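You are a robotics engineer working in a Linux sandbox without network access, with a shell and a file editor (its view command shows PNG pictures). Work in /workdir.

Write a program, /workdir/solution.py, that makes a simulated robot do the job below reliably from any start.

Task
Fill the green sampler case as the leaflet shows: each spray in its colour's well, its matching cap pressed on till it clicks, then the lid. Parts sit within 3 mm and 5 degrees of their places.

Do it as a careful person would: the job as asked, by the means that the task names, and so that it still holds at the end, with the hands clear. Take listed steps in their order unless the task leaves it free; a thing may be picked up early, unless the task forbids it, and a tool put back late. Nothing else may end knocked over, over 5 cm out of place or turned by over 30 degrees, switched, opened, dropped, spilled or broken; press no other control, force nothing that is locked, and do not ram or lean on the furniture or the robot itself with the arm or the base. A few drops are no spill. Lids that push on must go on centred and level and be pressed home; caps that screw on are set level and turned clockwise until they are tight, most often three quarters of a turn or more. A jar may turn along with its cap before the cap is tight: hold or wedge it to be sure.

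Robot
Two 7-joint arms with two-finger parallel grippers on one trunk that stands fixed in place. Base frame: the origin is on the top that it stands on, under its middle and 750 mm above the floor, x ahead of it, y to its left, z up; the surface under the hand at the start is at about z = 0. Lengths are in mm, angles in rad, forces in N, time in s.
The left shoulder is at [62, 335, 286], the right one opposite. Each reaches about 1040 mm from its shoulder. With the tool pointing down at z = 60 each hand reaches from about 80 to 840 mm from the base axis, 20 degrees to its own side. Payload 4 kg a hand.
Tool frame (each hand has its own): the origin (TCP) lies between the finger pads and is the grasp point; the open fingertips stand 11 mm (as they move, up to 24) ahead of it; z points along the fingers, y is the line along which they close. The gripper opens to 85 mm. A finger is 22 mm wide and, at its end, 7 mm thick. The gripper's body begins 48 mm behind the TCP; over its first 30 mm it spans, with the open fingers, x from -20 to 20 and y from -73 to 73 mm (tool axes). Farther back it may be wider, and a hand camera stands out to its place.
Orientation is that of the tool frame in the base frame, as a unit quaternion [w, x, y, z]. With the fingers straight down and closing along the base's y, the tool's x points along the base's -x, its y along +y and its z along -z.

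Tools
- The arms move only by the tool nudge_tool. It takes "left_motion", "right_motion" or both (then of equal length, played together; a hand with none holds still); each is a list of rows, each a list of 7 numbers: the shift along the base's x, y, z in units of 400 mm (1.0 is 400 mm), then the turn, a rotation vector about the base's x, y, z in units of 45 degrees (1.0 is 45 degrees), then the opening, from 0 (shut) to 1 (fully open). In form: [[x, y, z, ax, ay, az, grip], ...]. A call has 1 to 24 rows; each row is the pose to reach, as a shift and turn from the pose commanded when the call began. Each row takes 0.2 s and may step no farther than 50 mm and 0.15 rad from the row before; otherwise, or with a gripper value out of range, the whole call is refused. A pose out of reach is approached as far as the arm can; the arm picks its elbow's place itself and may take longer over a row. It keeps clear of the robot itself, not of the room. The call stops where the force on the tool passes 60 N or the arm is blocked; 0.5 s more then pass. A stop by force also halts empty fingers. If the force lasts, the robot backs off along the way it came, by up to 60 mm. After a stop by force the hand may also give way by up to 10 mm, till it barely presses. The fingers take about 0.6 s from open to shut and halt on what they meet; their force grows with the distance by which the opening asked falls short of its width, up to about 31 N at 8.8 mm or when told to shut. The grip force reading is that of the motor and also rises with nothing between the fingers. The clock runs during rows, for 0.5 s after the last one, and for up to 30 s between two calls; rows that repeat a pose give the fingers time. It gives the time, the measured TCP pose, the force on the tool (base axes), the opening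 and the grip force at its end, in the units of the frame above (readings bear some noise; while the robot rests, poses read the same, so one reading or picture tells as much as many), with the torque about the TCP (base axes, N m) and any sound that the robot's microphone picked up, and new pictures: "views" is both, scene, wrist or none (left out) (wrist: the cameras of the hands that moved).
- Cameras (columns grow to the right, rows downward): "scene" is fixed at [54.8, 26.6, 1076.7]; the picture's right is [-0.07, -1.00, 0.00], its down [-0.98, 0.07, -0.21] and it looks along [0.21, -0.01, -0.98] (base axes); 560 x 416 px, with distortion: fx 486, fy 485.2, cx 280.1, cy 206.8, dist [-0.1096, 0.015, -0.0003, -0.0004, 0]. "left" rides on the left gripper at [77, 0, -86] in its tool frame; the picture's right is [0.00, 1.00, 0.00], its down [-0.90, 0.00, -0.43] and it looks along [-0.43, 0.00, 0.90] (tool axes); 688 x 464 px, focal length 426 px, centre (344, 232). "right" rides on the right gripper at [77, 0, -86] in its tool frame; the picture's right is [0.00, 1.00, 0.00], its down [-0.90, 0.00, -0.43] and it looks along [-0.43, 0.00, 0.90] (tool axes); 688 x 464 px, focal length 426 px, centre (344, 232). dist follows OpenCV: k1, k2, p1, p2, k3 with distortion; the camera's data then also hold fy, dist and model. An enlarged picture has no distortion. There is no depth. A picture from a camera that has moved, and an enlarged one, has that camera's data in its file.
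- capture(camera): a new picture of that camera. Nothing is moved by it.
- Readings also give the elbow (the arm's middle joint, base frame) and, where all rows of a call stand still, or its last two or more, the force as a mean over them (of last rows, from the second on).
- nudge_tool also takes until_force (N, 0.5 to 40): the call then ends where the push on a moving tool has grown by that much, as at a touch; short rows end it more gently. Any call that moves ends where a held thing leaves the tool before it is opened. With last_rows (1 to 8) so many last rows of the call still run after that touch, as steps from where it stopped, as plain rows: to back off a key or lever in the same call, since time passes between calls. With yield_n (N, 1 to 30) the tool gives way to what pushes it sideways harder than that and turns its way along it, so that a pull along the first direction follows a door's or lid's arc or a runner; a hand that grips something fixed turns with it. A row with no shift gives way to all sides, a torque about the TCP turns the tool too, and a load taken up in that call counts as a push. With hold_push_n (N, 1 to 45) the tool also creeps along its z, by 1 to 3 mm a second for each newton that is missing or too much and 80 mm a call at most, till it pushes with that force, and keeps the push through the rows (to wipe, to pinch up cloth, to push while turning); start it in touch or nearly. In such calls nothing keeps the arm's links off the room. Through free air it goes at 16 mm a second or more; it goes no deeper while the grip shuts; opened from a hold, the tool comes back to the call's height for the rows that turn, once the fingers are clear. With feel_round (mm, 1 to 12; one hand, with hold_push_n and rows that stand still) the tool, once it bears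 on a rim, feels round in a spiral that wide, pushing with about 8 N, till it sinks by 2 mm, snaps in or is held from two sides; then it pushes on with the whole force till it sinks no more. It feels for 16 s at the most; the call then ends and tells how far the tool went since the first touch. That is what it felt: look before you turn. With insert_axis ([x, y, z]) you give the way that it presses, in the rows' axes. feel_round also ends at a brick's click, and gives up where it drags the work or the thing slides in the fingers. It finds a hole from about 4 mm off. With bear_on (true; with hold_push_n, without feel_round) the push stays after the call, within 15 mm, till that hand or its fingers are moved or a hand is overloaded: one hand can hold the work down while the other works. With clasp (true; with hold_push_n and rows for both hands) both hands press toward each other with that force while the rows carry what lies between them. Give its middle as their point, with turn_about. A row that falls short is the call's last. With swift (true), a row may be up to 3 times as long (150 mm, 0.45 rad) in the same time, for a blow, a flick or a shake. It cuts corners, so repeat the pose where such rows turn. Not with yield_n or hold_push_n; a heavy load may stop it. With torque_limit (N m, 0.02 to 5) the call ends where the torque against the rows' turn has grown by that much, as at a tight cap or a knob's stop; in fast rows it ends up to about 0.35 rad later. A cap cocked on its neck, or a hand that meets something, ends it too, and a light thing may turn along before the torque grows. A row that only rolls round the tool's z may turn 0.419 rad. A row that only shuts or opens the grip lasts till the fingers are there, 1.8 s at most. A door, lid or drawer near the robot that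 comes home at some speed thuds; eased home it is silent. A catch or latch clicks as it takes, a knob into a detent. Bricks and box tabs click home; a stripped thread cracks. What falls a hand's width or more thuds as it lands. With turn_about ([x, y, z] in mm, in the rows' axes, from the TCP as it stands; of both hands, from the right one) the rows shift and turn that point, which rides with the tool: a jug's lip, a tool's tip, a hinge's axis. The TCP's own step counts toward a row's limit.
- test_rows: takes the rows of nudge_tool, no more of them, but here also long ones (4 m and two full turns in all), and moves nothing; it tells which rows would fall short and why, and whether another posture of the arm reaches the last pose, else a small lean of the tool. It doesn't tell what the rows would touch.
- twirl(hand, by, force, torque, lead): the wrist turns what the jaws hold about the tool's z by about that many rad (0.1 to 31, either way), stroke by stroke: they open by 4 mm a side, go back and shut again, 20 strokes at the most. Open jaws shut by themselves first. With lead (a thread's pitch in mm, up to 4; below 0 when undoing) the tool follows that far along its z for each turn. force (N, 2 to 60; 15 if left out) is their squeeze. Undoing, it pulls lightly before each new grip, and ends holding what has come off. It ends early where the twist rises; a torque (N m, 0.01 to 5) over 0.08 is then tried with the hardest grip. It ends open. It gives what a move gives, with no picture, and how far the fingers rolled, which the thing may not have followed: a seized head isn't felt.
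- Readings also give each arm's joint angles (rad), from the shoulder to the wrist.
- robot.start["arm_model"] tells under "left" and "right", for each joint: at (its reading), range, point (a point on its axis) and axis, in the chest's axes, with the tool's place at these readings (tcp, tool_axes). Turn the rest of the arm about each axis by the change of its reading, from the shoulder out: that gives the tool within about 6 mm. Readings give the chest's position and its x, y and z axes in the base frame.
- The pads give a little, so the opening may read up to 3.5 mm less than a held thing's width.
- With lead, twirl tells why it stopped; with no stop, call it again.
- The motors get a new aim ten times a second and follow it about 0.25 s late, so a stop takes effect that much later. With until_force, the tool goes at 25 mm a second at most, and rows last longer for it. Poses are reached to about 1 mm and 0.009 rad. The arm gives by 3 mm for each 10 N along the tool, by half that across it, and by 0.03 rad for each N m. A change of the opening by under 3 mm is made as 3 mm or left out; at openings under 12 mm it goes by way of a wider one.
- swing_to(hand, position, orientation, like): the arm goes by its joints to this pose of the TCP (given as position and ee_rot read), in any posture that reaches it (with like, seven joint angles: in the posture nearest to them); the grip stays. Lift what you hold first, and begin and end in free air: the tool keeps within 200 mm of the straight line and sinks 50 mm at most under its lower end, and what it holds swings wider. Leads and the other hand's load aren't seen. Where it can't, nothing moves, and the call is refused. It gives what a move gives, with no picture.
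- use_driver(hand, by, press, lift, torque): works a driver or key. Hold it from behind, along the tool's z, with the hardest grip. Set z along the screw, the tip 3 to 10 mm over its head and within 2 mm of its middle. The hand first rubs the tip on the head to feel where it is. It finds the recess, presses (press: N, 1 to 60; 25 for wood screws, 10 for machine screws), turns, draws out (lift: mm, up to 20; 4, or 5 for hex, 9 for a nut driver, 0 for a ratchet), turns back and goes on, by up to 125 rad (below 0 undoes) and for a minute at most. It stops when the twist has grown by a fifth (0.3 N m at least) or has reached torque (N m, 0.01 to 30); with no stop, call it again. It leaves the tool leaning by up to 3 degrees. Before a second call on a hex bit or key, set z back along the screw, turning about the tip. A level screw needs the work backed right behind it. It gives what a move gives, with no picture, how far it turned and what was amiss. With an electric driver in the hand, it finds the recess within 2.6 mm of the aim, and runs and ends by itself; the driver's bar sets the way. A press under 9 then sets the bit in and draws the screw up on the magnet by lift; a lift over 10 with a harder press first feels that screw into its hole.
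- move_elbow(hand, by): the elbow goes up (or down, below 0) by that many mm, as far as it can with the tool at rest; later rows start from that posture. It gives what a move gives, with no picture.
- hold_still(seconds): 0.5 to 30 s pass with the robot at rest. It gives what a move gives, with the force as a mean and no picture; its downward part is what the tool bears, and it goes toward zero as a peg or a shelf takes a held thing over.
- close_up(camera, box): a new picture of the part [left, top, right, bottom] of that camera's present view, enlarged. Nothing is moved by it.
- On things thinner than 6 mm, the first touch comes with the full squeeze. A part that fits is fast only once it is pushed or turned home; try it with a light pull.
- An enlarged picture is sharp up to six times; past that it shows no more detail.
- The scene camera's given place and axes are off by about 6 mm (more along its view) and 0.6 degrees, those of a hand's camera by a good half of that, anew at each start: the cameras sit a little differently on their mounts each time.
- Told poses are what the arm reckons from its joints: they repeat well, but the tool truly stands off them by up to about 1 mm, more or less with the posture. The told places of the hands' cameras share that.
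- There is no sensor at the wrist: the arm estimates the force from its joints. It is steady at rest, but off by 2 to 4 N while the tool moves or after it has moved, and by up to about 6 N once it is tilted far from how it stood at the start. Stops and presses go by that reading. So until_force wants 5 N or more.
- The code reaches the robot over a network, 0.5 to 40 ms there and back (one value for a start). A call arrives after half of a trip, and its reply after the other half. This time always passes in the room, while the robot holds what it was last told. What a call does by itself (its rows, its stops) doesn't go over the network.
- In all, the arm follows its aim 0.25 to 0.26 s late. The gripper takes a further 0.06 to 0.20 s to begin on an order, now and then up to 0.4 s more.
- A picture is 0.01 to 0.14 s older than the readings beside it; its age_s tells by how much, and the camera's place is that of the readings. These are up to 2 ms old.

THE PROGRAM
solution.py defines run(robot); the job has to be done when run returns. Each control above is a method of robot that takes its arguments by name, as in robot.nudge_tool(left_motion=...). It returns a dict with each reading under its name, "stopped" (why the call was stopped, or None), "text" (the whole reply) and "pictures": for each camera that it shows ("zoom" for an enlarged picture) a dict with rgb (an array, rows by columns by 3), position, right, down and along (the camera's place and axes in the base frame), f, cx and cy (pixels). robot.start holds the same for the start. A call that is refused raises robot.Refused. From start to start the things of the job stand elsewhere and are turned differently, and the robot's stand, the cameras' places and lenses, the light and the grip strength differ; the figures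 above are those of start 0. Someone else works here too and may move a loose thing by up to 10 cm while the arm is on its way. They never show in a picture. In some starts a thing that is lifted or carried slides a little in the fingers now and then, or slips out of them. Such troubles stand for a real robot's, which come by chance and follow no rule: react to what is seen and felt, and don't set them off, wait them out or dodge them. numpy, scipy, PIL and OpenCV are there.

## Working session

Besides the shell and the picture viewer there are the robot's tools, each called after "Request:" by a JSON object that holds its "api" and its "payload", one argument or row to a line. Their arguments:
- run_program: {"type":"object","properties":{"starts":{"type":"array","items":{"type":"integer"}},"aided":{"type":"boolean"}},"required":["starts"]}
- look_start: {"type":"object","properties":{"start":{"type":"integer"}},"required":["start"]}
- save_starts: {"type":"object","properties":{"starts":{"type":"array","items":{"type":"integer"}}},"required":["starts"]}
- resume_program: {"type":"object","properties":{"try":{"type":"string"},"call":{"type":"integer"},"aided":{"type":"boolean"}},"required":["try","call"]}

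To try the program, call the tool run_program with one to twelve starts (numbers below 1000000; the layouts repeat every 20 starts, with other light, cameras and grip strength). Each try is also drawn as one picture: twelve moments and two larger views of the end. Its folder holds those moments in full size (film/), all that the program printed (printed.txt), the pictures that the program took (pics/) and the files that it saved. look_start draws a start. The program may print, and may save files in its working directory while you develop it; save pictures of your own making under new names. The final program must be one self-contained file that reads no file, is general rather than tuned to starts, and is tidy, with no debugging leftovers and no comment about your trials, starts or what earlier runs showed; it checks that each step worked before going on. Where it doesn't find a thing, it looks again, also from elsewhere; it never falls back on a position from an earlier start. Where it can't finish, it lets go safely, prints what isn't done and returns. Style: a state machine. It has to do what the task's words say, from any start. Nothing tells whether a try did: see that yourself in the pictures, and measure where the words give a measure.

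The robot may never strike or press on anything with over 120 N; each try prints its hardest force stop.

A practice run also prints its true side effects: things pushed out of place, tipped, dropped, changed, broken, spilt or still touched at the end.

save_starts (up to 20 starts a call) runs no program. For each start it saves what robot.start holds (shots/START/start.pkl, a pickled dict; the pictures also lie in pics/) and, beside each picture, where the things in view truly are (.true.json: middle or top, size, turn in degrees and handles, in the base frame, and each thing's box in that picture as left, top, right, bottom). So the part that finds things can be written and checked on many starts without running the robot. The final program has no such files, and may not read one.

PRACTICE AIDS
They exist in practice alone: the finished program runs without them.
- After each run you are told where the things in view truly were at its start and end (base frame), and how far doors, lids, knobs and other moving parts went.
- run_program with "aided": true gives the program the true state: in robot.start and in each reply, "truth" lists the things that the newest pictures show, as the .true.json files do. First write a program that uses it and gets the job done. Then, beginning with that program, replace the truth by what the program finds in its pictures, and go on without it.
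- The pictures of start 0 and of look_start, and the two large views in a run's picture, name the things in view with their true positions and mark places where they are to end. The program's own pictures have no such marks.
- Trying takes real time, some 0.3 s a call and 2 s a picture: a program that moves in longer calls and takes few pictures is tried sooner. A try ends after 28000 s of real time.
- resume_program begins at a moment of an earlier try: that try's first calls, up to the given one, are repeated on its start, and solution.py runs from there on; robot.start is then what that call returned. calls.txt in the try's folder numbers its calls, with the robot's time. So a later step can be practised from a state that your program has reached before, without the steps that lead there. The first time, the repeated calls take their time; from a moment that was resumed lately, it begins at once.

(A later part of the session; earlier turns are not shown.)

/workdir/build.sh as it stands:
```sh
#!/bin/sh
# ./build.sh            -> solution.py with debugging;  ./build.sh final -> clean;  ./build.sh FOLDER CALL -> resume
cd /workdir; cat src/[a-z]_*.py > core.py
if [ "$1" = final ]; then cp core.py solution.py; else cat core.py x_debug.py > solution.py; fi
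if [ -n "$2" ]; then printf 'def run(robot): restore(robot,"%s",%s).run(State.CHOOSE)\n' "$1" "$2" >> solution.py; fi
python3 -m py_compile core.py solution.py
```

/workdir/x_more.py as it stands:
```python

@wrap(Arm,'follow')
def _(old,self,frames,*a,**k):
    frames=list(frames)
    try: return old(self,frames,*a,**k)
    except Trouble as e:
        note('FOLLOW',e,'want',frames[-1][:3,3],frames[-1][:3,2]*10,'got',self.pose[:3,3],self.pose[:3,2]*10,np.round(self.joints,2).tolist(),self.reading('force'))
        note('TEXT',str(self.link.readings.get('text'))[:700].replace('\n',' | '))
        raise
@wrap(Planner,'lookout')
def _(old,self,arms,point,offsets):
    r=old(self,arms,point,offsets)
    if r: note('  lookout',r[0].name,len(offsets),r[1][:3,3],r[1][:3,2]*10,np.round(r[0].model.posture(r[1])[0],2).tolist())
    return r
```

View /workdir/runs/063_start186/film.png

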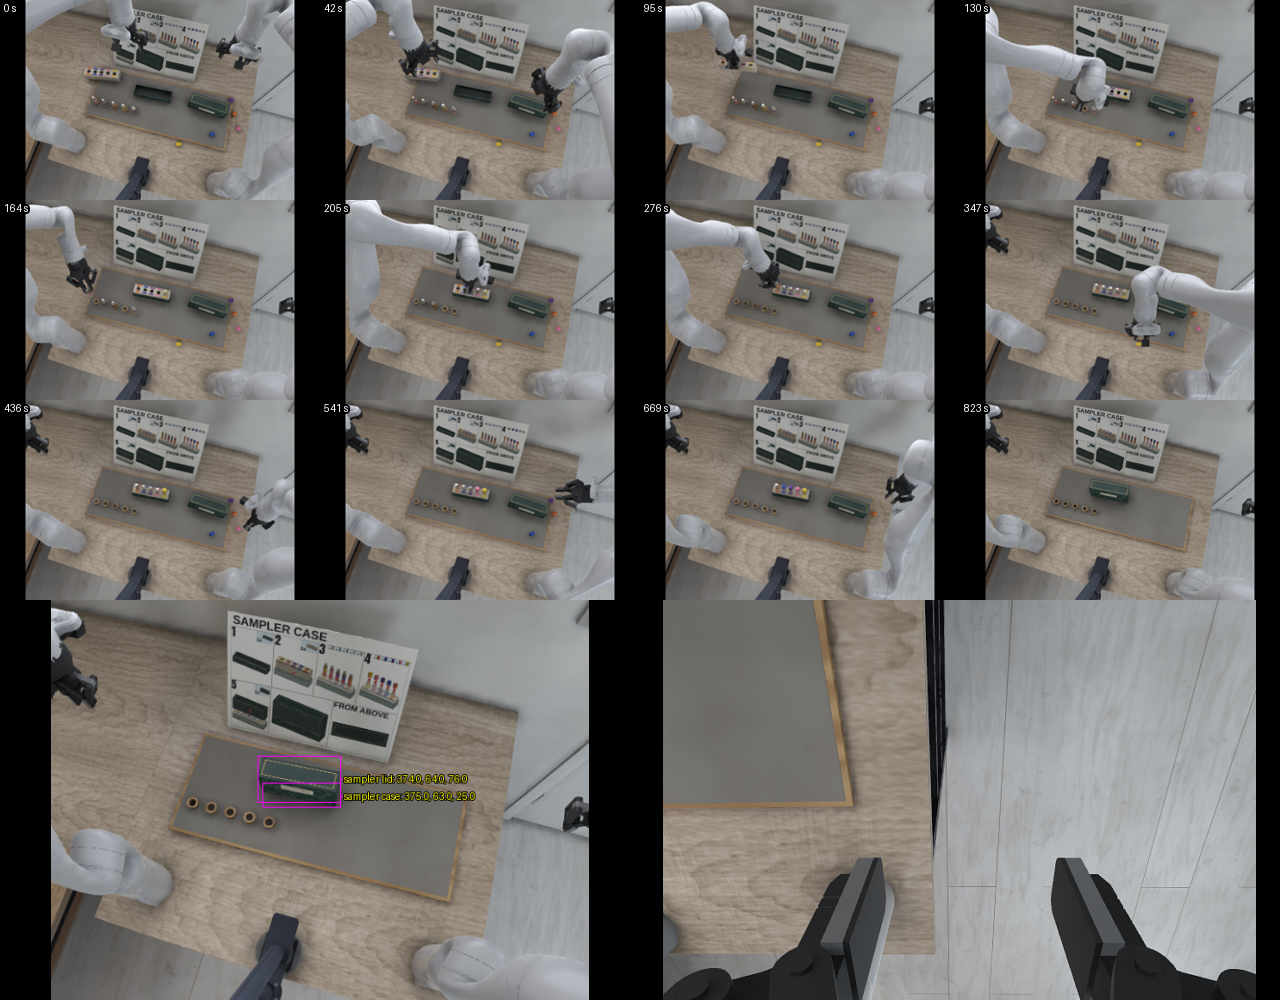

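Request:
{"api": "run_program", "payload": {
  "starts": [178,179,180,181,182,183,184,185,187,188,189,190]
}}

```text
start 178: the program ran to its end; ended at 846 s after 444 calls; force stops 0; side effects: none; picture: runs/064_start178/film.png
truly, at the start (base frame, mm): sampler case middle [370.0, 17.0, 25.0], turned -171.0 degrees; foam insert middle [407.0, 343.0, 32.0], turned -165.0 degrees; sampler lid middle [491.0, -215.0, 42.0], turned 177.0 degrees; yellow sample spray middle [274.0, 206.0, 44.0], turned -90.0 degrees; pink sample spray middle [274.0, 350.0, 44.0], turned -90.0 degrees; purple sample spray middle [274.0, 158.0, 44.0], turned -90.0 degrees; blue sample spray middle [274.0, 302.0, 44.0], turned -90.0 degrees; orange sample spray middle [274.0, 254.0, 44.0], turned -90.0 degrees; yellow spray cap middle [289.0, -279.0, 18.0], turned 50.0 degrees; pink spray cap middle [327.0, -313.0, 9.0], turned 131.0 degrees; purple spray cap middle [229.0, -222.0, 18.0], turned 86.0 degrees; blue spray cap middle [181.0, -89.0, 9.0], turned -75.0 degrees; orange spray cap middle [228.0, -120.0, 18.0], turned 116.0 degrees; sampler leaflet middle [621.0, 64.0, 133.0], turned -87.0 degrees; sampler kit board middle [331.0, 50.0, 11.0], turned -90.0 degrees
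truly, at the end (base frame, mm): sampler case middle [380.0, 21.0, 25.0], turned -171.0 degrees; foam insert middle [380.0, 22.0, 35.0], turned 9.0 degrees; sampler lid middle [381.0, 22.0, 76.0], turned 9.0 degrees; yellow sample spray middle [318.0, 11.0, 67.0], turned -82.0 degrees; pink sample spray middle [350.0, 17.0, 67.0], turned -96.0 degrees; purple sample spray middle [381.0, 21.0, 67.0], turned 15.0 degrees; blue sample spray middle [413.0, 27.0, 67.0], turned -97.0 degrees; orange sample spray middle [444.0, 33.0, 67.0], turned -66.0 degrees; yellow spray cap middle [318.0, 11.0, 95.0], turned -175.0 degrees; pink spray cap middle [350.0, 17.0, 95.0], turned 10.0 degrees; purple spray cap middle [381.0, 21.0, 95.0], turned -36.0 degrees; blue spray cap middle [413.0, 27.0, 95.0], turned 25.0 degrees; orange spray cap middle [444.0, 33.0, 95.0], turned -16.0 degrees
Trouble: the orange cap did not go home.
The sampler case is filled and closed.

start 179: the program ran to its end; ended at 737 s after 394 calls; force stops 0; side effects: none; picture: runs/064_start179/film.png
truly, at the start (base frame, mm): sampler case middle [318.0, 13.0, 25.0], turned -89.0 degrees; foam insert middle [366.0, 270.0, 32.0], turned 62.0 degrees; sampler lid middle [397.0, -221.0, 44.0], turned -89.0 degrees; yellow sample spray middle [250.0, 168.0, 44.0], turned -89.0 degrees; pink sample spray middle [247.0, 312.0, 44.0], turned -89.0 degrees; purple sample spray middle [251.0, 120.0, 44.0], turned -89.0 degrees; blue sample spray middle [248.0, 264.0, 44.0], turned -89.0 degrees; orange sample spray middle [249.0, 216.0, 44.0], turned -89.0 degrees; yellow spray cap middle [200.0, -252.0, 18.0], turned -1.0 degrees; pink spray cap middle [335.0, -110.0,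 18.0], turned 71.0 degrees; purple spray cap middle [199.0, -202.0, 18.0], turned 57.0 degrees; blue spray cap middle [315.0, -220.0, 18.0], turned 63.0 degrees; orange spray cap middle [311.0, -355.0, 9.0], turned -132.0 degrees; sampler leaflet middle [623.0, -67.0, 133.0], turned -91.0 degrees; sampler kit board middle [310.0, 13.0, 11.0], turned -89.0 degrees
truly, at the end (base frame, mm): sampler case middle [315.0, 16.0, 25.0], turned -89.0 degrees; foam insert middle [315.0, 17.0, 35.0], turned 91.0 degrees; sampler lid middle [315.0, 17.0, 76.0], turned 91.0 degrees; yellow sample spray middle [315.0, -47.0, 67.0], turned 29.0 degrees; pink sample spray middle [315.0, -14.0, 67.0], turned 58.0 degrees; purple sample spray middle [314.0, 18.0, 67.0], turned -178.0 degrees; blue sample spray middle [315.0, 50.0, 67.0], turned -68.0 degrees; orange sample spray middle [314.0, 82.0, 67.0], turned 179.0 degrees; yellow spray cap middle [315.0, -47.0, 95.0], turned -134.0 degrees; pink spray cap middle [315.0, -14.0, 95.0], turned 76.0 degrees; purple spray cap middle [314.0, 18.0, 95.0], turned 76.0 degrees; blue spray cap middle [315.0, 50.0, 95.0], turned 75.0 degrees; orange spray cap middle [314.0, 82.0, 95.0], turned -107.0 degrees
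The sampler case is filled and closed.

start 180: the program ran to its end; ended at 849 s after 443 calls; force stops 0; side effects: none; picture: runs/064_start180/film.png
truly, at the start (base frame, mm): sampler case middle [284.0, 73.0, 25.0], turned -162.0 degrees; foam insert middle [469.0, 359.0, 32.0], turned -129.0 degrees; sampler lid middle [417.0, -188.0, 44.0], turned -90.0 degrees; yellow sample spray middle [275.0, 202.0, 44.0], turned -90.0 degrees; pink sample spray middle [274.0, 346.0, 44.0], turned -90.0 degrees; purple sample spray middle [275.0, 154.0, 44.0], turned -90.0 degrees; blue sample spray middle [274.0, 298.0, 44.0], turned -90.0 degrees; orange sample spray middle [275.0, 250.0, 44.0], turned -90.0 degrees; yellow spray cap middle [361.0, -80.0, 18.0], turned -169.0 degrees; pink spray cap middle [226.0, -283.0, 18.0], turned 167.0 degrees; purple spray cap middle [175.0, -137.0, 8.0], turned -166.0 degrees; blue spray cap middle [364.0, -289.0, 18.0], turned -174.0 degrees; orange spray cap middle [177.0, -55.0, 9.0], turned 172.0 degrees; sampler kit board middle [333.0, 46.0, 11.0], turned -90.0 degrees; sampler leaflet middle [622.0, 0.0, 133.0], turned -87.0 degrees
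truly, at the end (base frame, mm): sampler case middle [282.0, 65.0, 25.0], turned -161.0 degrees; foam insert middle [282.0, 65.0, 35.0], turned -161.0 degrees; sampler lid middle [282.0, 65.0, 76.0], turned -161.0 degrees; yellow sample spray middle [341.0, 85.0, 67.0], turned -37.0 degrees; pink sample spray middle [311.0, 75.0, 67.0], turned 108.0 degrees; purple sample spray middle [282.0, 65.0, 67.0], turned -145.0 degrees; blue sample spray middle [251.0, 55.0, 67.0], turned 117.0 degrees; orange sample spray middle [221.0, 43.0, 67.0], turned 146.0 degrees; yellow spray cap middle [341.0, 85.0, 95.0], turned -16.0 degrees; pink spray cap middle [311.0, 75.0, 95.0], turned -146.0 degrees; purple spray cap middle [282.0, 65.0, 95.0], turned -137.0 degrees; blue spray cap middle [251.0, 55.0, 95.0], turned 134.0 degrees; orange spray cap middle [221.0, 43.0, 95.0], turned -132.0 degrees
Trouble: the pink cap did not go home.
The sampler case is filled and closed.

start 181: the program ran to its end; ended at 911 s after 484 calls; force stops 0; side effects: none; picture: runs/064_start181/film.png
truly, at the start (base frame, mm): sampler case middle [327.0, 53.0, 25.0], turned 136.0 degrees; foam insert middle [323.0, 314.0, 32.0], turned -112.0 degrees; sampler lid middle [362.0, -226.0, 44.0], turned -90.0 degrees; yellow sample spray middle [222.0, 165.0, 44.0], turned -90.0 degrees; pink sample spray middle [222.0, 309.0, 44.0], turned -90.0 degrees; purple sample spray middle [222.0, 117.0, 44.0], turned -90.0 degrees; blue sample spray middle [222.0, 261.0, 44.0], turned -90.0 degrees; orange sample spray middle [222.0, 213.0, 44.0], turned -90.0 degrees; yellow spray cap middle [259.0, -172.0, 18.0], turned -153.0 degrees; pink spray cap middle [215.0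, -320.0, 18.0], turned -19.0 degrees; purple spray cap middle [117.0, -125.0, 8.0], turned -145.0 degrees; blue spray cap middle [284.0, -343.0, 8.0], turned -93.0 degrees; orange spray cap middle [166.0, -224.0, 18.0], turned -152.0 degrees; sampler leaflet middle [561.0, 57.0, 133.0], turned -86.0 degrees; sampler kit board middle [280.0, 9.0, 11.0], turned -90.0 degrees
truly, at the end (base frame, mm): sampler case middle [338.0, 50.0, 25.0], turned 136.0 degrees; foam insert middle [339.0, 50.0, 35.0], turned -44.0 degrees; sampler lid middle [340.0, 50.0, 76.0], turned -44.0 degrees; yellow sample spray middle [293.0, 94.0, 67.0], turned 75.0 degrees; pink sample spray middle [316.0, 72.0, 67.0], turned -128.0 degrees; purple sample spray middle [339.0, 50.0, 67.0], turned -111.0 degrees; blue sample spray middle [362.0, 27.0, 67.0], turned -126.0 degrees; orange sample spray middle [386.0, 6.0, 67.0], turned 29.0 degrees; yellow spray cap middle [293.0, 94.0, 95.0], turned -160.0 degrees; pink spray cap middle [316.0, 72.0, 95.0], turned -29.0 degrees; purple spray cap middle [339.0, 50.0, 95.0], turned 10.0 degrees; blue spray cap middle [362.0, 27.0, 95.0], turned -159.0 degrees; orange spray cap middle [386.0, 6.0, 95.0], turned -55.0 degrees
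Trouble: the right arm could not rise (stopped in row 6 (right hand): the held thing left the tool; the commanded pose is now the measured one).
Trouble: the right arm stopped short (stopped in row 6 (right hand): the held thing left the tool; the commanded pose is now the measured one).
The sampler case is filled and closed.

start 182: the program ran to its end; ended at 907 s after 465 calls; force stops 0; side effects: none; picture: runs/064_start182/film.png
truly, at the start (base frame, mm): sampler case middle [365.0, 25.0, 25.0], turned 28.0 degrees; foam insert middle [486.0, 332.0, 30.0], turned 23.0 degrees; sampler lid middle [381.0, -199.0, 44.0], turned 95.0 degrees; yellow sample spray middle [275.0, 199.0, 44.0], turned -90.0 degrees; pink sample spray middle [276.0, 343.0, 44.0], turned -90.0 degrees; purple sample spray middle [275.0, 151.0, 44.0], turned -90.0 degrees; blue sample spray middle [276.0, 295.0, 44.0], turned -90.0 degrees; orange sample spray middle [275.0, 247.0, 44.0], turned -90.0 degrees; yellow spray cap middle [290.0, -250.0, 18.0], turned -98.0 degrees; pink spray cap middle [362.0, -72.0, 18.0], turned 134.0 degrees; purple spray cap middle [187.0, -185.0, 9.0], turned -159.0 degrees; blue spray cap middle [228.0, -136.0, 18.0], turned -94.0 degrees; orange spray cap middle [262.0, -310.0, 9.0], turned -158.0 degrees; sampler leaflet middle [606.0, 20.0, 133.0], turned -88.0 degrees; sampler kit board middle [333.0, 43.0, 11.0], turned -90.0 degrees
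truly, at the end (base frame, mm): sampler case middle [373.0, 31.0, 25.0], turned 28.0 degrees; foam insert middle [373.0, 32.0, 35.0], turned 28.0 degrees; sampler lid middle [373.0, 32.0, 76.0], turned -152.0 degrees; yellow sample spray middle [316.0, 1.0, 67.0], turned -41.0 degrees; pink sample spray middle [345.0, 17.0, 67.0], turned -77.0 degrees; purple sample spray middle [374.0, 32.0, 67.0], turned 29.0 degrees; blue sample spray middle [401.0, 46.0, 67.0], turned -77.0 degrees; orange sample spray middle [430.0, 61.0, 67.0], turned -42.0 degrees; yellow spray cap middle [316.0, 1.0, 95.0], turned -146.0 degrees; pink spray cap middle [345.0, 17.0, 95.0], turned 13.0 degrees; purple spray cap middle [374.0, 32.0, 95.0], turned 39.0 degrees; blue spray cap middle [401.0, 46.0, 95.0], turned 43.0 degrees; orange spray cap middle [430.0, 61.0, 95.0], turned 73.0 degrees
Trouble: the yellow cap did not go home.
The sampler case is filled and closed.

start 183: the program ran to its end; ended at 906 s after 470 calls; force stops 0; side effects: none; picture: runs/064_start183/film.png
truly, at the start (base frame, mm): sampler case middle [298.0, -45.0, 25.0], turned -134.0 degrees; foam insert middle [398.0, 310.0, 32.0], turned -67.0 degrees; sampler lid middle [364.0, -235.0, 44.0], turned -90.0 degrees; yellow sample spray middle [223.0, 156.0, 44.0], turned -90.0 degrees; pink sample spray middle [223.0, 300.0, 44.0], turned -90.0 degrees; purple sample spray middle [223.0, 108.0, 44.0], turned -90.0 degrees; blue sample spray middle [223.0, 252.0, 44.0], turned -90.0 degrees; orange sample spray middle [223.0, 204.0, 44.0], turned -90.0 degrees; yellow spray cap middle [132.0, -182.0, 9.0], turned -61.0 degrees; pink spray cap middle [428.0, -292.0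, 9.0], turned -79.0 degrees; purple spray cap middle [230.0, -282.0, 18.0], turned 103.0 degrees; blue spray cap middle [148.0, -364.0, 9.0], turned 62.0 degrees; orange spray cap middle [283.0, -212.0, 18.0], turned -60.0 degrees; sampler leaflet middle [572.0, -37.0, 133.0], turned -94.0 degrees; sampler kit board middle [281.0, 0.0, 11.0], turned -90.0 degrees
truly, at the end (base frame, mm): sampler case middle [297.0, -43.0, 25.0], turned -134.0 degrees; foam insert middle [297.0, -43.0, 35.0], turned -134.0 degrees; sampler lid middle [297.0, -42.0, 76.0], turned 46.0 degrees; yellow sample spray middle [341.0, 3.0, 67.0], turned 135.0 degrees; pink sample spray middle [318.0, -20.0, 67.0], turned 4.0 degrees; purple sample spray middle [297.0, -43.0, 67.0], turned 106.0 degrees; blue sample spray middle [274.0, -66.0, 67.0], turned 23.0 degrees; orange sample spray middle [252.0, -89.0, 67.0], turned 143.0 degrees; yellow spray cap middle [341.0, 3.0, 95.0], turned 31.0 degrees; pink spray cap middle [318.0, -20.0, 95.0], turned -148.0 degrees; purple spray cap middle [297.0, -43.0, 95.0], turned -79.0 degrees; blue spray cap middle [274.0, -66.0, 95.0], turned 152.0 degrees; orange spray cap middle [252.0, -89.0, 95.0], turned -147.0 degrees
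Trouble: the right arm stopped short (out of reach).
Trouble: the blue cap is not where it was.
The sampler case is filled and closed.

start 184: the program ran to its end; ended at 807 s after 411 calls; force stops 0; side effects: none; picture: runs/064_start184/film.png
truly, at the start (base frame, mm): sampler case middle [280.0, 39.0, 25.0], turned -44.0 degrees; foam insert middle [388.0, 359.0, 32.0], turned -102.0 degrees; sampler lid middle [388.0, -180.0, 44.0], turned -91.0 degrees; yellow sample spray middle [258.0, 214.0, 44.0], turned -91.0 degrees; pink sample spray middle [262.0, 358.0, 44.0], turned -91.0 degrees; purple sample spray middle [257.0, 166.0, 44.0], turned -91.0 degrees; blue sample spray middle [260.0, 310.0, 44.0], turned -91.0 degrees; orange sample spray middle [259.0, 262.0, 44.0], turned -91.0 degrees; yellow spray cap middle [196.0, -208.0, 18.0], turned 175.0 degrees; pink spray cap middle [185.0, -264.0, 18.0], turned -62.0 degrees; purple spray cap middle [303.0, -75.0, 18.0], turned -6.0 degrees; blue spray cap middle [292.0, -269.0, 18.0], turned -25.0 degrees; orange spray cap middle [243.0, -309.0, 9.0], turned -8.0 degrees; sampler leaflet middle [608.0, 41.0, 133.0], turned -95.0 degrees; sampler kit board middle [311.0, 57.0, 11.0], turned -91.0 degrees
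truly, at the end (base frame, mm): sampler case middle [272.0, 36.0, 25.0], turned -43.0 degrees; foam insert middle [271.0, 36.0, 35.0], turned 137.0 degrees; sampler lid middle [271.0, 36.0, 76.0], turned 137.0 degrees; yellow sample spray middle [318.0, -8.0, 67.0], turned 39.0 degrees; pink sample spray middle [295.0, 14.0, 67.0], turned 62.0 degrees; purple sample spray middle [271.0, 36.0, 67.0], turned 172.0 degrees; blue sample spray middle [247.0, 57.0, 67.0], turned 92.0 degrees; orange sample spray middle [224.0, 80.0, 67.0], turned -145.0 degrees; yellow spray cap middle [318.0, -8.0, 95.0], turned -57.0 degrees; pink spray cap middle [295.0, 14.0, 95.0], turned -148.0 degrees; purple spray cap middle [271.0, 36.0, 95.0], turned 72.0 degrees; blue spray cap middle [247.0, 57.0, 95.0], turned -118.0 degrees; orange spray cap middle [224.0, 80.0, 95.0], turned 166.0 degrees
The sampler case is filled and closed.

start 185: the program ran to its end; ended at 866 s after 447 calls; force stops 0; side effects: none; picture: runs/064_start185/film.png
truly, at the start (base frame, mm): sampler case middle [212.0, 40.0, 25.0], turned 170.0 degrees; foam insert middle [320.0, 254.0, 32.0], turned -89.0 degrees; sampler lid middle [418.0, -268.0, 44.0], turned 2.0 degrees; yellow sample spray middle [223.0, 156.0, 44.0], turned -90.0 degrees; pink sample spray middle [223.0, 300.0, 44.0], turned -90.0 degrees; purple sample spray middle [223.0, 108.0, 44.0], turned -90.0 degrees; blue sample spray middle [223.0, 252.0, 44.0], turned -90.0 degrees; orange sample spray middle [223.0, 204.0, 44.0], turned -90.0 degrees; yellow spray cap middle [256.0, -291.0, 17.0], turned 87.0 degrees; pink spray cap middle [133.0, -193.0, 9.0], turned -137.0 degrees; purple spray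 cap middle [132.0, -354.0, 8.0], turned -125.0 degrees; blue spray cap middle [311.0, -184.0, 17.0], turned 79.0 degrees; orange spray cap middle [273.0, -221.0, 17.0], turned 45.0 degrees; sampler leaflet middle [555.0, 58.0, 133.0], turned -86.0 degrees; sampler kit board middle [281.0, 0.0, 11.0], turned -90.0 degrees
truly, at the end (base frame, mm): sampler case middle [217.0, 45.0, 25.0], turned 169.0 degrees; foam insert middle [218.0, 46.0, 35.0], turned -11.0 degrees; sampler lid middle [219.0, 46.0, 76.0], turned 169.0 degrees; yellow sample spray middle [155.0, 58.0, 67.0], turned 73.0 degrees; pink sample spray middle [187.0, 52.0, 67.0], turned 144.0 degrees; purple sample spray middle [219.0, 46.0, 67.0], turned -130.0 degrees; blue sample spray middle [250.0, 40.0, 67.0], turned 174.0 degrees; orange sample spray middle [282.0, 35.0, 67.0], turned 67.0 degrees; yellow spray cap middle [155.0, 58.0, 95.0], turned 107.0 degrees; pink spray cap middle [187.0, 52.0, 95.0], turned 14.0 degrees; purple spray cap middle [219.0, 46.0, 95.0], turned 64.0 degrees; blue spray cap middle [250.0, 40.0, 95.0], turned 5.0 degrees; orange spray cap middle [282.0, 35.0, 95.0], turned 5.0 degrees
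Trouble: the yellow cap is not where it was.
The sampler case is filled and closed.

start 187: the program ran to its end; ended at 783 s after 406 calls; force stops 0; side effects: none; picture: runs/064_start187/film.png
truly, at the start (base frame, mm): sampler case middle [310.0, 35.0, 25.0], turned -163.0 degrees; foam insert middle [387.0, 332.0, 32.0], turned -3.0 degrees; sampler lid middle [388.0, -180.0, 44.0], turned -94.0 degrees; yellow sample spray middle [272.0, 219.0, 44.0], turned -94.0 degrees; pink sample spray middle [281.0, 363.0, 44.0], turned -94.0 degrees; purple sample spray middle [269.0, 171.0, 44.0], turned -94.0 degrees; blue sample spray middle [278.0, 315.0, 44.0], turned -94.0 degrees; orange sample spray middle [275.0, 267.0, 44.0], turned -94.0 degrees; yellow spray cap middle [218.0, 173.0, 18.0], turned -147.0 degrees; pink spray cap middle [225.0, -316.0, 9.0], turned -115.0 degrees; purple spray cap middle [283.0, -257.0, 18.0], turned -179.0 degrees; blue spray cap middle [208.0, -244.0, 18.0], turned 169.0 degrees; orange spray cap middle [191.0, -56.0, 18.0], turned 85.0 degrees; sampler leaflet middle [608.0, 46.0, 133.0], turned -88.0 degrees; sampler kit board middle [320.0, 60.0, 11.0], turned -94.0 degrees
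truly, at the end (base frame, mm): sampler case middle [312.0, 32.0, 25.0], turned -163.0 degrees; foam insert middle [311.0, 31.0, 35.0], turned 17.0 degrees; sampler lid middle [311.0, 31.0, 76.0], turned -163.0 degrees; yellow sample spray middle [250.0, 11.0, 67.0], turned 94.0 degrees; pink sample spray middle [281.0, 22.0, 67.0], turned -97.0 degrees; purple sample spray middle [312.0, 31.0, 67.0], turned 2.0 degrees; blue sample spray middle [342.0, 41.0, 67.0], turned -94.0 degrees; orange sample spray middle [373.0, 49.0, 67.0], turned -56.0 degrees; yellow spray cap middle [250.0, 11.0, 95.0], turned -158.0 degrees; pink spray cap middle [281.0, 22.0, 95.0], turned 20.0 degrees; purple spray cap middle [312.0, 31.0, 95.0], turned 2.0 degrees; blue spray cap middle [342.0, 41.0, 95.0], turned -78.0 degrees; orange spray cap middle [373.0, 49.0, 95.0], turned 32.0 degrees
Trouble: the left arm finds no free way.
The sampler case is filled and closed.

start 188: the program ran to its end; ended at 883 s after 451 calls; force stops 0; side effects: none; picture: runs/064_start188/film.png
truly, at the start (base frame, mm): sampler case middle [318.0, -37.0, 25.0], turned 77.0 degrees; foam insert middle [322.0, 292.0, 32.0], turned 142.0 degrees; sampler lid middle [361.0, -236.0, 44.0], turned -90.0 degrees; yellow sample spray middle [220.0, 155.0, 44.0], turned -90.0 degrees; pink sample spray middle [219.0, 299.0, 44.0], turned -90.0 degrees; purple sample spray middle [220.0, 107.0, 44.0], turned -90.0 degrees; blue sample spray middle [219.0, 251.0, 44.0], turned -90.0 degrees; orange sample spray middle [220.0, 203.0, 44.0], turned -90.0 degrees; yellow spray cap middle [300.0, 136.0, 18.0], turned -162.0 degrees; pink spray cap middle [273.0, -279.0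, 18.0], turned -12.0 degrees; purple spray cap middle [125.0, -289.0, 11.0], turned -156.0 degrees; blue spray cap middle [182.0, -270.0, 18.0], turned 58.0 degrees; orange spray cap middle [198.0, -149.0, 18.0], turned 165.0 degrees; sampler leaflet middle [559.0, -61.0, 133.0], turned -84.0 degrees; sampler kit board middle [278.0, -1.0, 11.0], turned -90.0 degrees
truly, at the end (base frame, mm): sampler case middle [318.0, -28.0, 25.0], turned 77.0 degrees; foam insert middle [318.0, -27.0, 35.0], turned 77.0 degrees; sampler lid middle [318.0, -27.0, 76.0], turned 77.0 degrees; yellow sample spray middle [303.0, -90.0, 67.0], turned -149.0 degrees; pink sample spray middle [310.0, -58.0, 67.0], turned 38.0 degrees; purple sample spray middle [318.0, -28.0, 67.0], turned 151.0 degrees; blue sample spray middle [326.0, 5.0, 67.0], turned -86.0 degrees; orange sample spray middle [332.0, 36.0, 67.0], turned 152.0 degrees; yellow spray cap middle [303.0, -90.0, 95.0], turned -178.0 degrees; pink spray cap middle [310.0, -58.0, 95.0], turned 62.0 degrees; purple spray cap middle [318.0, -28.0, 95.0], turned -118.0 degrees; blue spray cap middle [326.0, 5.0, 95.0], turned 92.0 degrees; orange spray cap middle [332.0, 36.0, 95.0], turned 152.0 degrees
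The sampler case is filled and closed.

start 189: the program ran to its end; ended at 802 s after 428 calls; force stops 0; side effects: none; picture: runs/064_start189/film.png
truly, at the start (base frame, mm): sampler case middle [349.0, 71.0, 25.0], turned 17.0 degrees; foam insert middle [417.0, 360.0, 32.0], turned -165.0 degrees; sampler lid middle [441.0, -132.0, 44.0], turned -93.0 degrees; pink sample spray middle [274.0, 350.0, 44.0], turned -90.0 degrees; blue sample spray middle [274.0, 302.0, 44.0], turned -90.0 degrees; orange sample spray middle [274.0, 254.0, 44.0], turned -90.0 degrees; yellow spray cap middle [345.0, -107.0, 17.0], turned 20.0 degrees; sampler leaflet middle [599.0, 81.0, 133.0], turned -95.0 degrees; sampler kit board middle [331.0, 50.0, 11.0], turned -90.0 degrees; green fan stick middle [401.0, -213.0, -170.0], turned -90.0 degrees; red fan stick middle [336.0, -213.0, -170.0], turned -90.0 degrees
truly, at the end (base frame, mm): sampler case middle [361.0, 76.0, 25.0], turned 17.0 degrees; foam insert middle [362.0, 77.0, 35.0], turned 17.0 degrees; sampler lid middle [362.0, 78.0, 76.0], turned 17.0 degrees; yellow sample spray middle [301.0, 60.0, 67.0], turned -37.0 degrees; pink sample spray middle [331.0, 69.0, 67.0], turned -87.0 degrees; purple sample spray middle [362.0, 77.0, 67.0], turned 21.0 degrees; blue sample spray middle [394.0, 86.0, 67.0], turned -88.0 degrees; orange sample spray middle [424.0, 95.0, 67.0], turned -58.0 degrees; yellow spray cap middle [301.0, 60.0, 95.0], turned -178.0 degrees; pink spray cap middle [331.0, 69.0, 95.0], turned 19.0 degrees; purple spray cap middle [362.0, 77.0, 95.0], turned 31.0 degrees; blue spray cap middle [394.0, 86.0, 95.0], turned 15.0 degrees; orange spray cap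 middle [424.0, 95.0, 95.0], turned 31.0 degrees
Trouble: the yellow cap did not go home.
The sampler case is filled and closed.

start 190: the program ran to its end; ended at 862 s after 452 calls; force stops 0; side effects: none; picture: runs/064_start190/film.png
truly, at the start (base frame, mm): sampler case middle [252.0, 52.0, 25.0], turned 128.0 degrees; foam insert middle [423.0, 191.0, 32.0], turned 109.0 degrees; sampler lid middle [407.0, -166.0, 44.0], turned -91.0 degrees; yellow sample spray middle [275.0, 228.0, 44.0], turned -91.0 degrees; pink sample spray middle [277.0, 372.0, 44.0], turned -91.0 degrees; purple sample spray middle [274.0, 180.0, 44.0], turned -91.0 degrees; blue sample spray middle [277.0, 324.0, 44.0], turned -91.0 degrees; orange sample spray middle [276.0, 276.0, 44.0], turned -91.0 degrees; yellow spray cap middle [239.0, -142.0, 18.0], turned 18.0 degrees; pink spray cap middle [224.0, -102.0, 18.0], turned -119.0 degrees; purple spray cap middle [308.0, -64.0, 18.0], turned -72.0 degrees; blue spray cap middle [338.0, -235.0, 18.0], turned 9.0 degrees; orange spray cap middle [307.0, -181.0, 18.0], turned 51.0 degrees; sampler leaflet middle [622.0, -43.0, 133.0], turned -92.0 degrees; sampler kit board middle [329.0, 71.0, 11.0], turned -91.0 degrees
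truly, at the end (base frame, mm): sampler case middle [248.0, 53.0, 25.0], turned 127.0 degrees; foam insert middle [248.0, 53.0, 35.0], turned 127.0 degrees; sampler lid middle [247.0, 54.0, 76.0], turned 127.0 degrees; yellow sample spray middle [286.0, 3.0, 67.0], turned 75.0 degrees; pink sample spray middle [267.0, 28.0, 67.0], turned -37.0 degrees; purple sample spray middle [247.0, 54.0, 67.0], turned -6.0 degrees; blue sample spray middle [228.0, 78.0, 67.0], turned -160.0 degrees; orange sample spray middle [209.0, 105.0, 67.0], turned -135.0 degrees; yellow spray cap middle [286.0, 3.0, 95.0], turned -36.0 degrees; pink spray cap middle [267.0, 28.0, 95.0], turned 23.0 degrees; purple spray cap middle [247.0, 54.0, 95.0], turned 112.0 degrees; blue spray cap middle [228.0, 78.0, 95.0], turned 43.0 degrees; orange spray cap middle [209.0, 105.0, 95.0], turned 162.0 degrees
Trouble: the pink cap is not where it was.
The sampler case is filled and closed.
```

```bash
cd /workdir && ./build.sh && cat x_more.py >> solution.py && python3 -m py_compile solution.py && echo ok
```

```text
ok
```

Request:
{"api": "run_program", "payload": {
  "starts": [183,163]
}}

```text
start 183: the program ran to its end; ended at 920 s after 485 calls; force stops 0; side effects: none; picture: runs/065_start183/film.png
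truly, at the start (base frame, mm): sampler case middle [298.0, -45.0, 25.0], turned -134.0 degrees; foam insert middle [398.0, 310.0, 32.0], turned -67.0 degrees; sampler lid middle [364.0, -235.0, 44.0], turned -90.0 degrees; yellow sample spray middle [223.0, 156.0, 44.0], turned -90.0 degrees; pink sample spray middle [223.0, 300.0, 44.0], turned -90.0 degrees; purple sample spray middle [223.0, 108.0, 44.0], turned -90.0 degrees; blue sample spray middle [223.0, 252.0, 44.0], turned -90.0 degrees; orange sample spray middle [223.0, 204.0, 44.0], turned -90.0 degrees; yellow spray cap middle [132.0, -182.0, 9.0], turned -61.0 degrees; pink spray cap middle [428.0, -292.0, 9.0], turned -79.0 degrees; purple spray cap middle [230.0, -282.0, 18.0], turned 103.0 degrees; blue spray cap middle [148.0, -364.0, 9.0], turned 62.0 degrees; orange spray cap middle [283.0, -212.0, 18.0], turned -60.0 degrees; sampler leaflet middle [572.0, -37.0, 133.0], turned -94.0 degrees; sampler kit board middle [281.0, 0.0, 11.0], turned -90.0 degrees
truly, at the end (base frame, mm): sampler case middle [297.0, -43.0, 25.0], turned -134.0 degrees; foam insert middle [297.0, -43.0, 35.0], turned -134.0 degrees; sampler lid middle [297.0, -42.0, 76.0], turned 46.0 degrees; yellow sample spray middle [342.0, 3.0, 67.0], turned 101.0 degrees; pink sample spray middle [320.0, -20.0, 67.0], turned 18.0 degrees; purple sample spray middle [297.0, -43.0, 67.0], turned 121.0 degrees; blue sample spray middle [275.0, -65.0, 67.0], turned -159.0 degrees; orange sample spray middle [253.0, -89.0, 67.0], turned 113.0 degrees; yellow spray cap middle [342.0, 3.0, 95.0], turned 30.0 degrees; pink spray cap middle [320.0, -20.0, 95.0], turned -115.0 degrees; purple spray cap middle [297.0, -43.0, 95.0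], turned 131.0 degrees; blue spray cap middle [275.0, -65.0, 95.0], turned 148.0 degrees; orange spray cap middle [253.0, -89.0, 95.0], turned -139.0 degrees

start 163: the program ran to its end; ended at 865 s after 446 calls; force stops 0; side effects: none; picture: runs/065_start163/film.png
truly, at the start (base frame, mm): sampler case middle [298.0, -45.0, 25.0], turned -134.0 degrees; foam insert middle [398.0, 310.0, 32.0], turned -67.0 degrees; sampler lid middle [364.0, -235.0, 44.0], turned -90.0 degrees; yellow sample spray middle [223.0, 156.0, 44.0], turned -90.0 degrees; pink sample spray middle [223.0, 300.0, 44.0], turned -90.0 degrees; purple sample spray middle [223.0, 108.0, 44.0], turned -90.0 degrees; blue sample spray middle [223.0, 252.0, 44.0], turned -90.0 degrees; orange sample spray middle [223.0, 204.0, 44.0], turned -90.0 degrees; yellow spray cap middle [132.0, -182.0, 9.0], turned -61.0 degrees; pink spray cap middle [428.0, -292.0, 9.0], turned -79.0 degrees; purple spray cap middle [230.0, -282.0, 18.0], turned 103.0 degrees; blue spray cap middle [148.0, -364.0, 9.0], turned 62.0 degrees; orange spray cap middle [283.0, -212.0, 18.0], turned -60.0 degrees; sampler leaflet middle [572.0, -37.0, 133.0], turned -94.0 degrees; sampler kit board middle [281.0, 0.0, 11.0], turned -90.0 degrees
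truly, at the end (base frame, mm): sampler case middle [302.0, -47.0, 25.0], turned -134.0 degrees; foam insert middle [302.0, -48.0, 35.0], turned 46.0 degrees; sampler lid middle [302.0, -48.0, 76.0], turned -134.0 degrees; yellow sample spray middle [258.0, -94.0, 67.0], turned -49.0 degrees; pink sample spray middle [280.0, -70.0, 67.0], turned 31.0 degrees; purple sample spray middle [303.0, -48.0, 67.0], turned 98.0 degrees; blue sample spray middle [325.0, -26.0, 67.0], turned -157.0 degrees; orange sample spray middle [347.0, -3.0, 67.0], turned 151.0 degrees; yellow spray cap middle [258.0, -94.0, 95.0], turned -171.0 degrees; pink spray cap middle [280.0, -70.0, 95.0], turned 44.0 degrees; purple spray cap middle [303.0, -48.0, 95.0], turned 61.0 degrees; blue spray cap middle [325.0, -26.0, 95.0], turned 61.0 degrees; orange spray cap middle [347.0, -3.0, 95.0], turned 30.0 degrees
```

```bash
cd /workdir && cp my/solution_063.py solution.py; for s in 183 163; do grep -B6 -A6 "FOLLOW.*out of reach" runs/065_start$s/log.txt | cut -c1-720; grep PRINT runs/065_start$s/log.txt; done
```

```text
609   see blue cap 0.72 1.37 [-0.  -0.  -0.1 -0.   0.  -0. ]  k082
609   lookout right 4 [ 198.9 -311.7  119.5] [-3.7 -2.1 -9. ] [-0.18, 0.4, -0.66, 2.37, 0.31, 0.93, 0.74]
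614   see blue cap 0.66 1.12 [ 0.  0.  0.  0. -0.  0.]  k083 k084
614   bore 0.4909877 [-0.5 -0.9 -0. ]
614 PICK blue cap #326
614   plan right lean 25 2.60  cpu 0
627 FOLLOW the right arm stopped short (out of reach) want [ 140.4 -379.   117.4] [ 4.2  8.  -4.2] got [ 139.7 -384.5  120.8] [ 4.2  8.  -4.2] [-2.19, 0.98, -0.62, 2.31, 0.02, 1.03, 2.57] [2.5 1.2 1.8]
627 TEXT time: 626.9 | left_position: [329.8, 470.5, 330.1] | left_ee_rot: [0.001, 1.0, -0.001, 0.001] | left_force: [-0.2, 0.9, -0.2] | left_ft_torque: [-0.04, -0.12, 0.04] | left_finger_gap: 22.8 | left_finger_force: 0.1 | left_joint angles: [0.375, -0.042, 0.838, 1.813, 0.03, 1.356, 0.459] | left_elbow: [51.1, 342.0, 706.0] | right_position: [139.7, -384.5, 120.8] | right_ee_rot: [-0.278, 0.722, 0.435, 0.46] | right_force: [2.5, 1.2, 1.8] | right_ft_torque: [-0.3, 0.01, 0.02] | right_finger_gap: 25.7 | right_finger_force: 0.1 | right_joint angles: [-2.194, 0.983, -0.625, 2.306, 0.017, 1.03, 2.573] | right_elbow: [-149.2, -609.1, 522.0] | right hand out of reach, approached as far as the arm can: row 5 (row 5
627 PRINT Trouble: the right arm stopped short (out of reach).
627 RECOVER blue cap #329
629 PICK blue cap #331
629   plan right lean 90 1.71 rest [200.    0.   17.5] [0.9 0.5 0. ] cpu 1
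642   see blue cap 0.85 1.46 [-0.1 -0.7 -0.2  0.  -0.  -0.1]  k085
627 PRINT Trouble: the right arm stopped short (out of reach).
705 PRINT Trouble: the blue cap is not where it was.
920 PRINT The sampler case is filled and closed.
588   see blue cap 0.86 1.32 [-0.1 -0.  -0.1 -0.1  0.   0. ]  k082
588   lookout left 4 [ 176.2 -314.5  114.4] [-1.7 -2.9 -9.4] [1.11, 0.87, -0.34, 1.26, 0.02, 0.8, -2.36]
605   see blue cap 0.78 1.23 [ 0.1  0.3  0.3  0.  -0.  -0.3]  k083 k084
605   bore 0.42099565 [-0.5 -0.9 -0. ]
605 PICK blue cap #316
605   plan right lean 25 2.53  cpu 0
631 FOLLOW the right arm stopped short (out of reach) want [ 140.6 -379.3  117.3] [ 4.2  8.  -4.2] got [ 141.4 -385.5  121.1] [ 4.2  8.1 -4.2] [-2.2, 1.0, -0.64, 2.3, 0.03, 1.03, 2.56] [-1.1  0.3  2. ]
631 TEXT time: 631.3 | left_position: [330.4, 470.2, 330.2] | left_ee_rot: [0.0, 1.0, 0.002, 0.002] | left_force: [0.0, 0.3, -0.1] | left_ft_torque: [0.03, -0.28, 0.03] | left_finger_gap: 23.8 | left_finger_force: 0.1 | left_joint angles: [-1.836, 0.136, -1.478, 1.768, 0.138, 1.36, 0.326] | left_elbow: [36.0, 376.1, 704.1] | right_position: [141.4, -385.5, 121.1] | right_ee_rot: [-0.279, 0.72, 0.437, 0.462] | right_force: [-1.1, 0.3, 2.0] | right_ft_torque: [-0.32, 0.02, -0.15] | right_finger_gap: 26.3 | right_finger_force: 0.1 | right_joint angles: [-2.201, 0.995, -0.644, 2.299, 0.026, 1.035, 2.555] | right_elbow: [-151.9, -609.9, 518.0] | right hand out of reach, approached as far as the arm can: row 3 (row 3
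631 PRINT Trouble: the right arm stopped short (out of reach).
631 RECOVER blue cap #323
633 PICK blue cap #325
633   plan right lean 90 1.71 rest [360.  120.   17.5] [0.5 0.9 0. ] cpu 1
646   see blue cap 0.85 1.51 [ 0.2  0.3 -0.3 -0.   0.  -0.3]  k085
631 PRINT Trouble: the right arm stopped short (out of reach).
865 PRINT The sampler case is filled and closed.
```

```bash
cd /workdir && grep -h "TEXT" runs/065_start183/log.txt | cut -c660-; md5sum solution.py my/solution_063.py; python3 -m pyflakes solution.py 2>&1 | head -5; grep -n "import \|open(\|truth\|pickle" solution.py; grep -n "#" solution.py | cut -c1-150 | head -60
```

```text
 out of reach, approached as far as the arm can: row 5 (row 5: the arm would meet th
732c568ddacdada9942f1b82d6149985  solution.py
732c568ddacdada9942f1b82d6149985  my/solution_063.py
python3.13: No module named pyflakes
6:import collections
7:import contextlib
8:import copy
9:import enum
10:import functools
11:import itertools
13:import cv2
14:import numpy as np
15:from scipy.spatial.transform import Rotation
17:# --------------------------------------------------------------------------- geometry
108:# --------------------------------------------------------------------------- the hand and solids
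199:FIXTURES = [Solid(shift(0, 0, 550), (70, 70, 1100), True),      # the trunk, its foot and its plate
202:            Solid(shift(60, 330, 170), (98, 98, 340), True),    # the bases of the arms
206:# --------------------------------------------------------------------------- pictures and edge fitting
208:# What marks an edge or a probe: one of the five colours (0 to 4), or one of these.
210:HUES = ((54, 12, 0.5), (340, 22, 0.24), (272, 24, 0.28), (224, 18, 0.38), (18, 11, 0.55))  # middle, reach, saturation
467:# --------------------------------------------------------------------------- the cameras on their fingers
521:# --------------------------------------------------------------------------- the things of the job
585:    oriented = True  # whether it is known which end is which
911:# --------------------------------------------------------------------------- the arms
1067:        self.held = self.grip = None  # the thing in the fingers, and its pose in the tool frame
1094:    # ---- moves
1276:    # ---- the camera
1317:# --------------------------------------------------------------------------- the scene
1319:LOOSE = Solid(shift(400, 0, 41), (800, 1400, 82))  # where a loose thing may stand unseen
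1320:BACK = Solid(shift(620, 0, 135), (340, 700, 270))  # where the leaflet may stand until it is found
1330:        self.packed = [self.case]  # the case and what it holds, which move as one
1405:# --------------------------------------------------------------------------- the steps
1407:RELEASE = 6.0  # how much wider than a thing the fingers open to let it go
1408:SEATED = (3, 3, 3, 3, 3, 3)  # how far a thing may be off when it is looked for on its base
1446:    spare = 9.0             # how much wider than the thing the fingers open to take it
1447:    closed = 0.0            # the opening that is asked while it is held
1448:    viewpoints = ((0, 0, 0), (0, 0, 30))  # from where the base can be looked at: along the tool's x and y, and up
1449:    looks = 1               # how many of them are used
1450:    entry = 0.0             # how far above its goal the thing first meets the base
1609:            arm.lower(12, 8, 1.5)  # it ends by force, or with the lid sliding up in the light grip
1613:# --------------------------------------------------------------------------- choosing arms and poses
1615:Plan = collections.namedtuple("Plan", "cost arm aspect hold rest")  # rest: where the thing is set down first, if at all
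1621:    AWKWARD = 4.5  # the cost from which a detour is preferred
1628:        self.shunned = []  # arms and tool poses that have led to trouble
1733:# --------------------------------------------------------------------------- the job
1742:    PATIENCE = 14  # troubles within one step before the job is given up
1743:    ASIDE = ((0, 0), (0, 0), (0.8, 0), (-0.8, 0), (0, 0.8), (0, -0.8))  # where one try after the other aims
1768:    # ---- what the states share
1880:    # ---- the states
```

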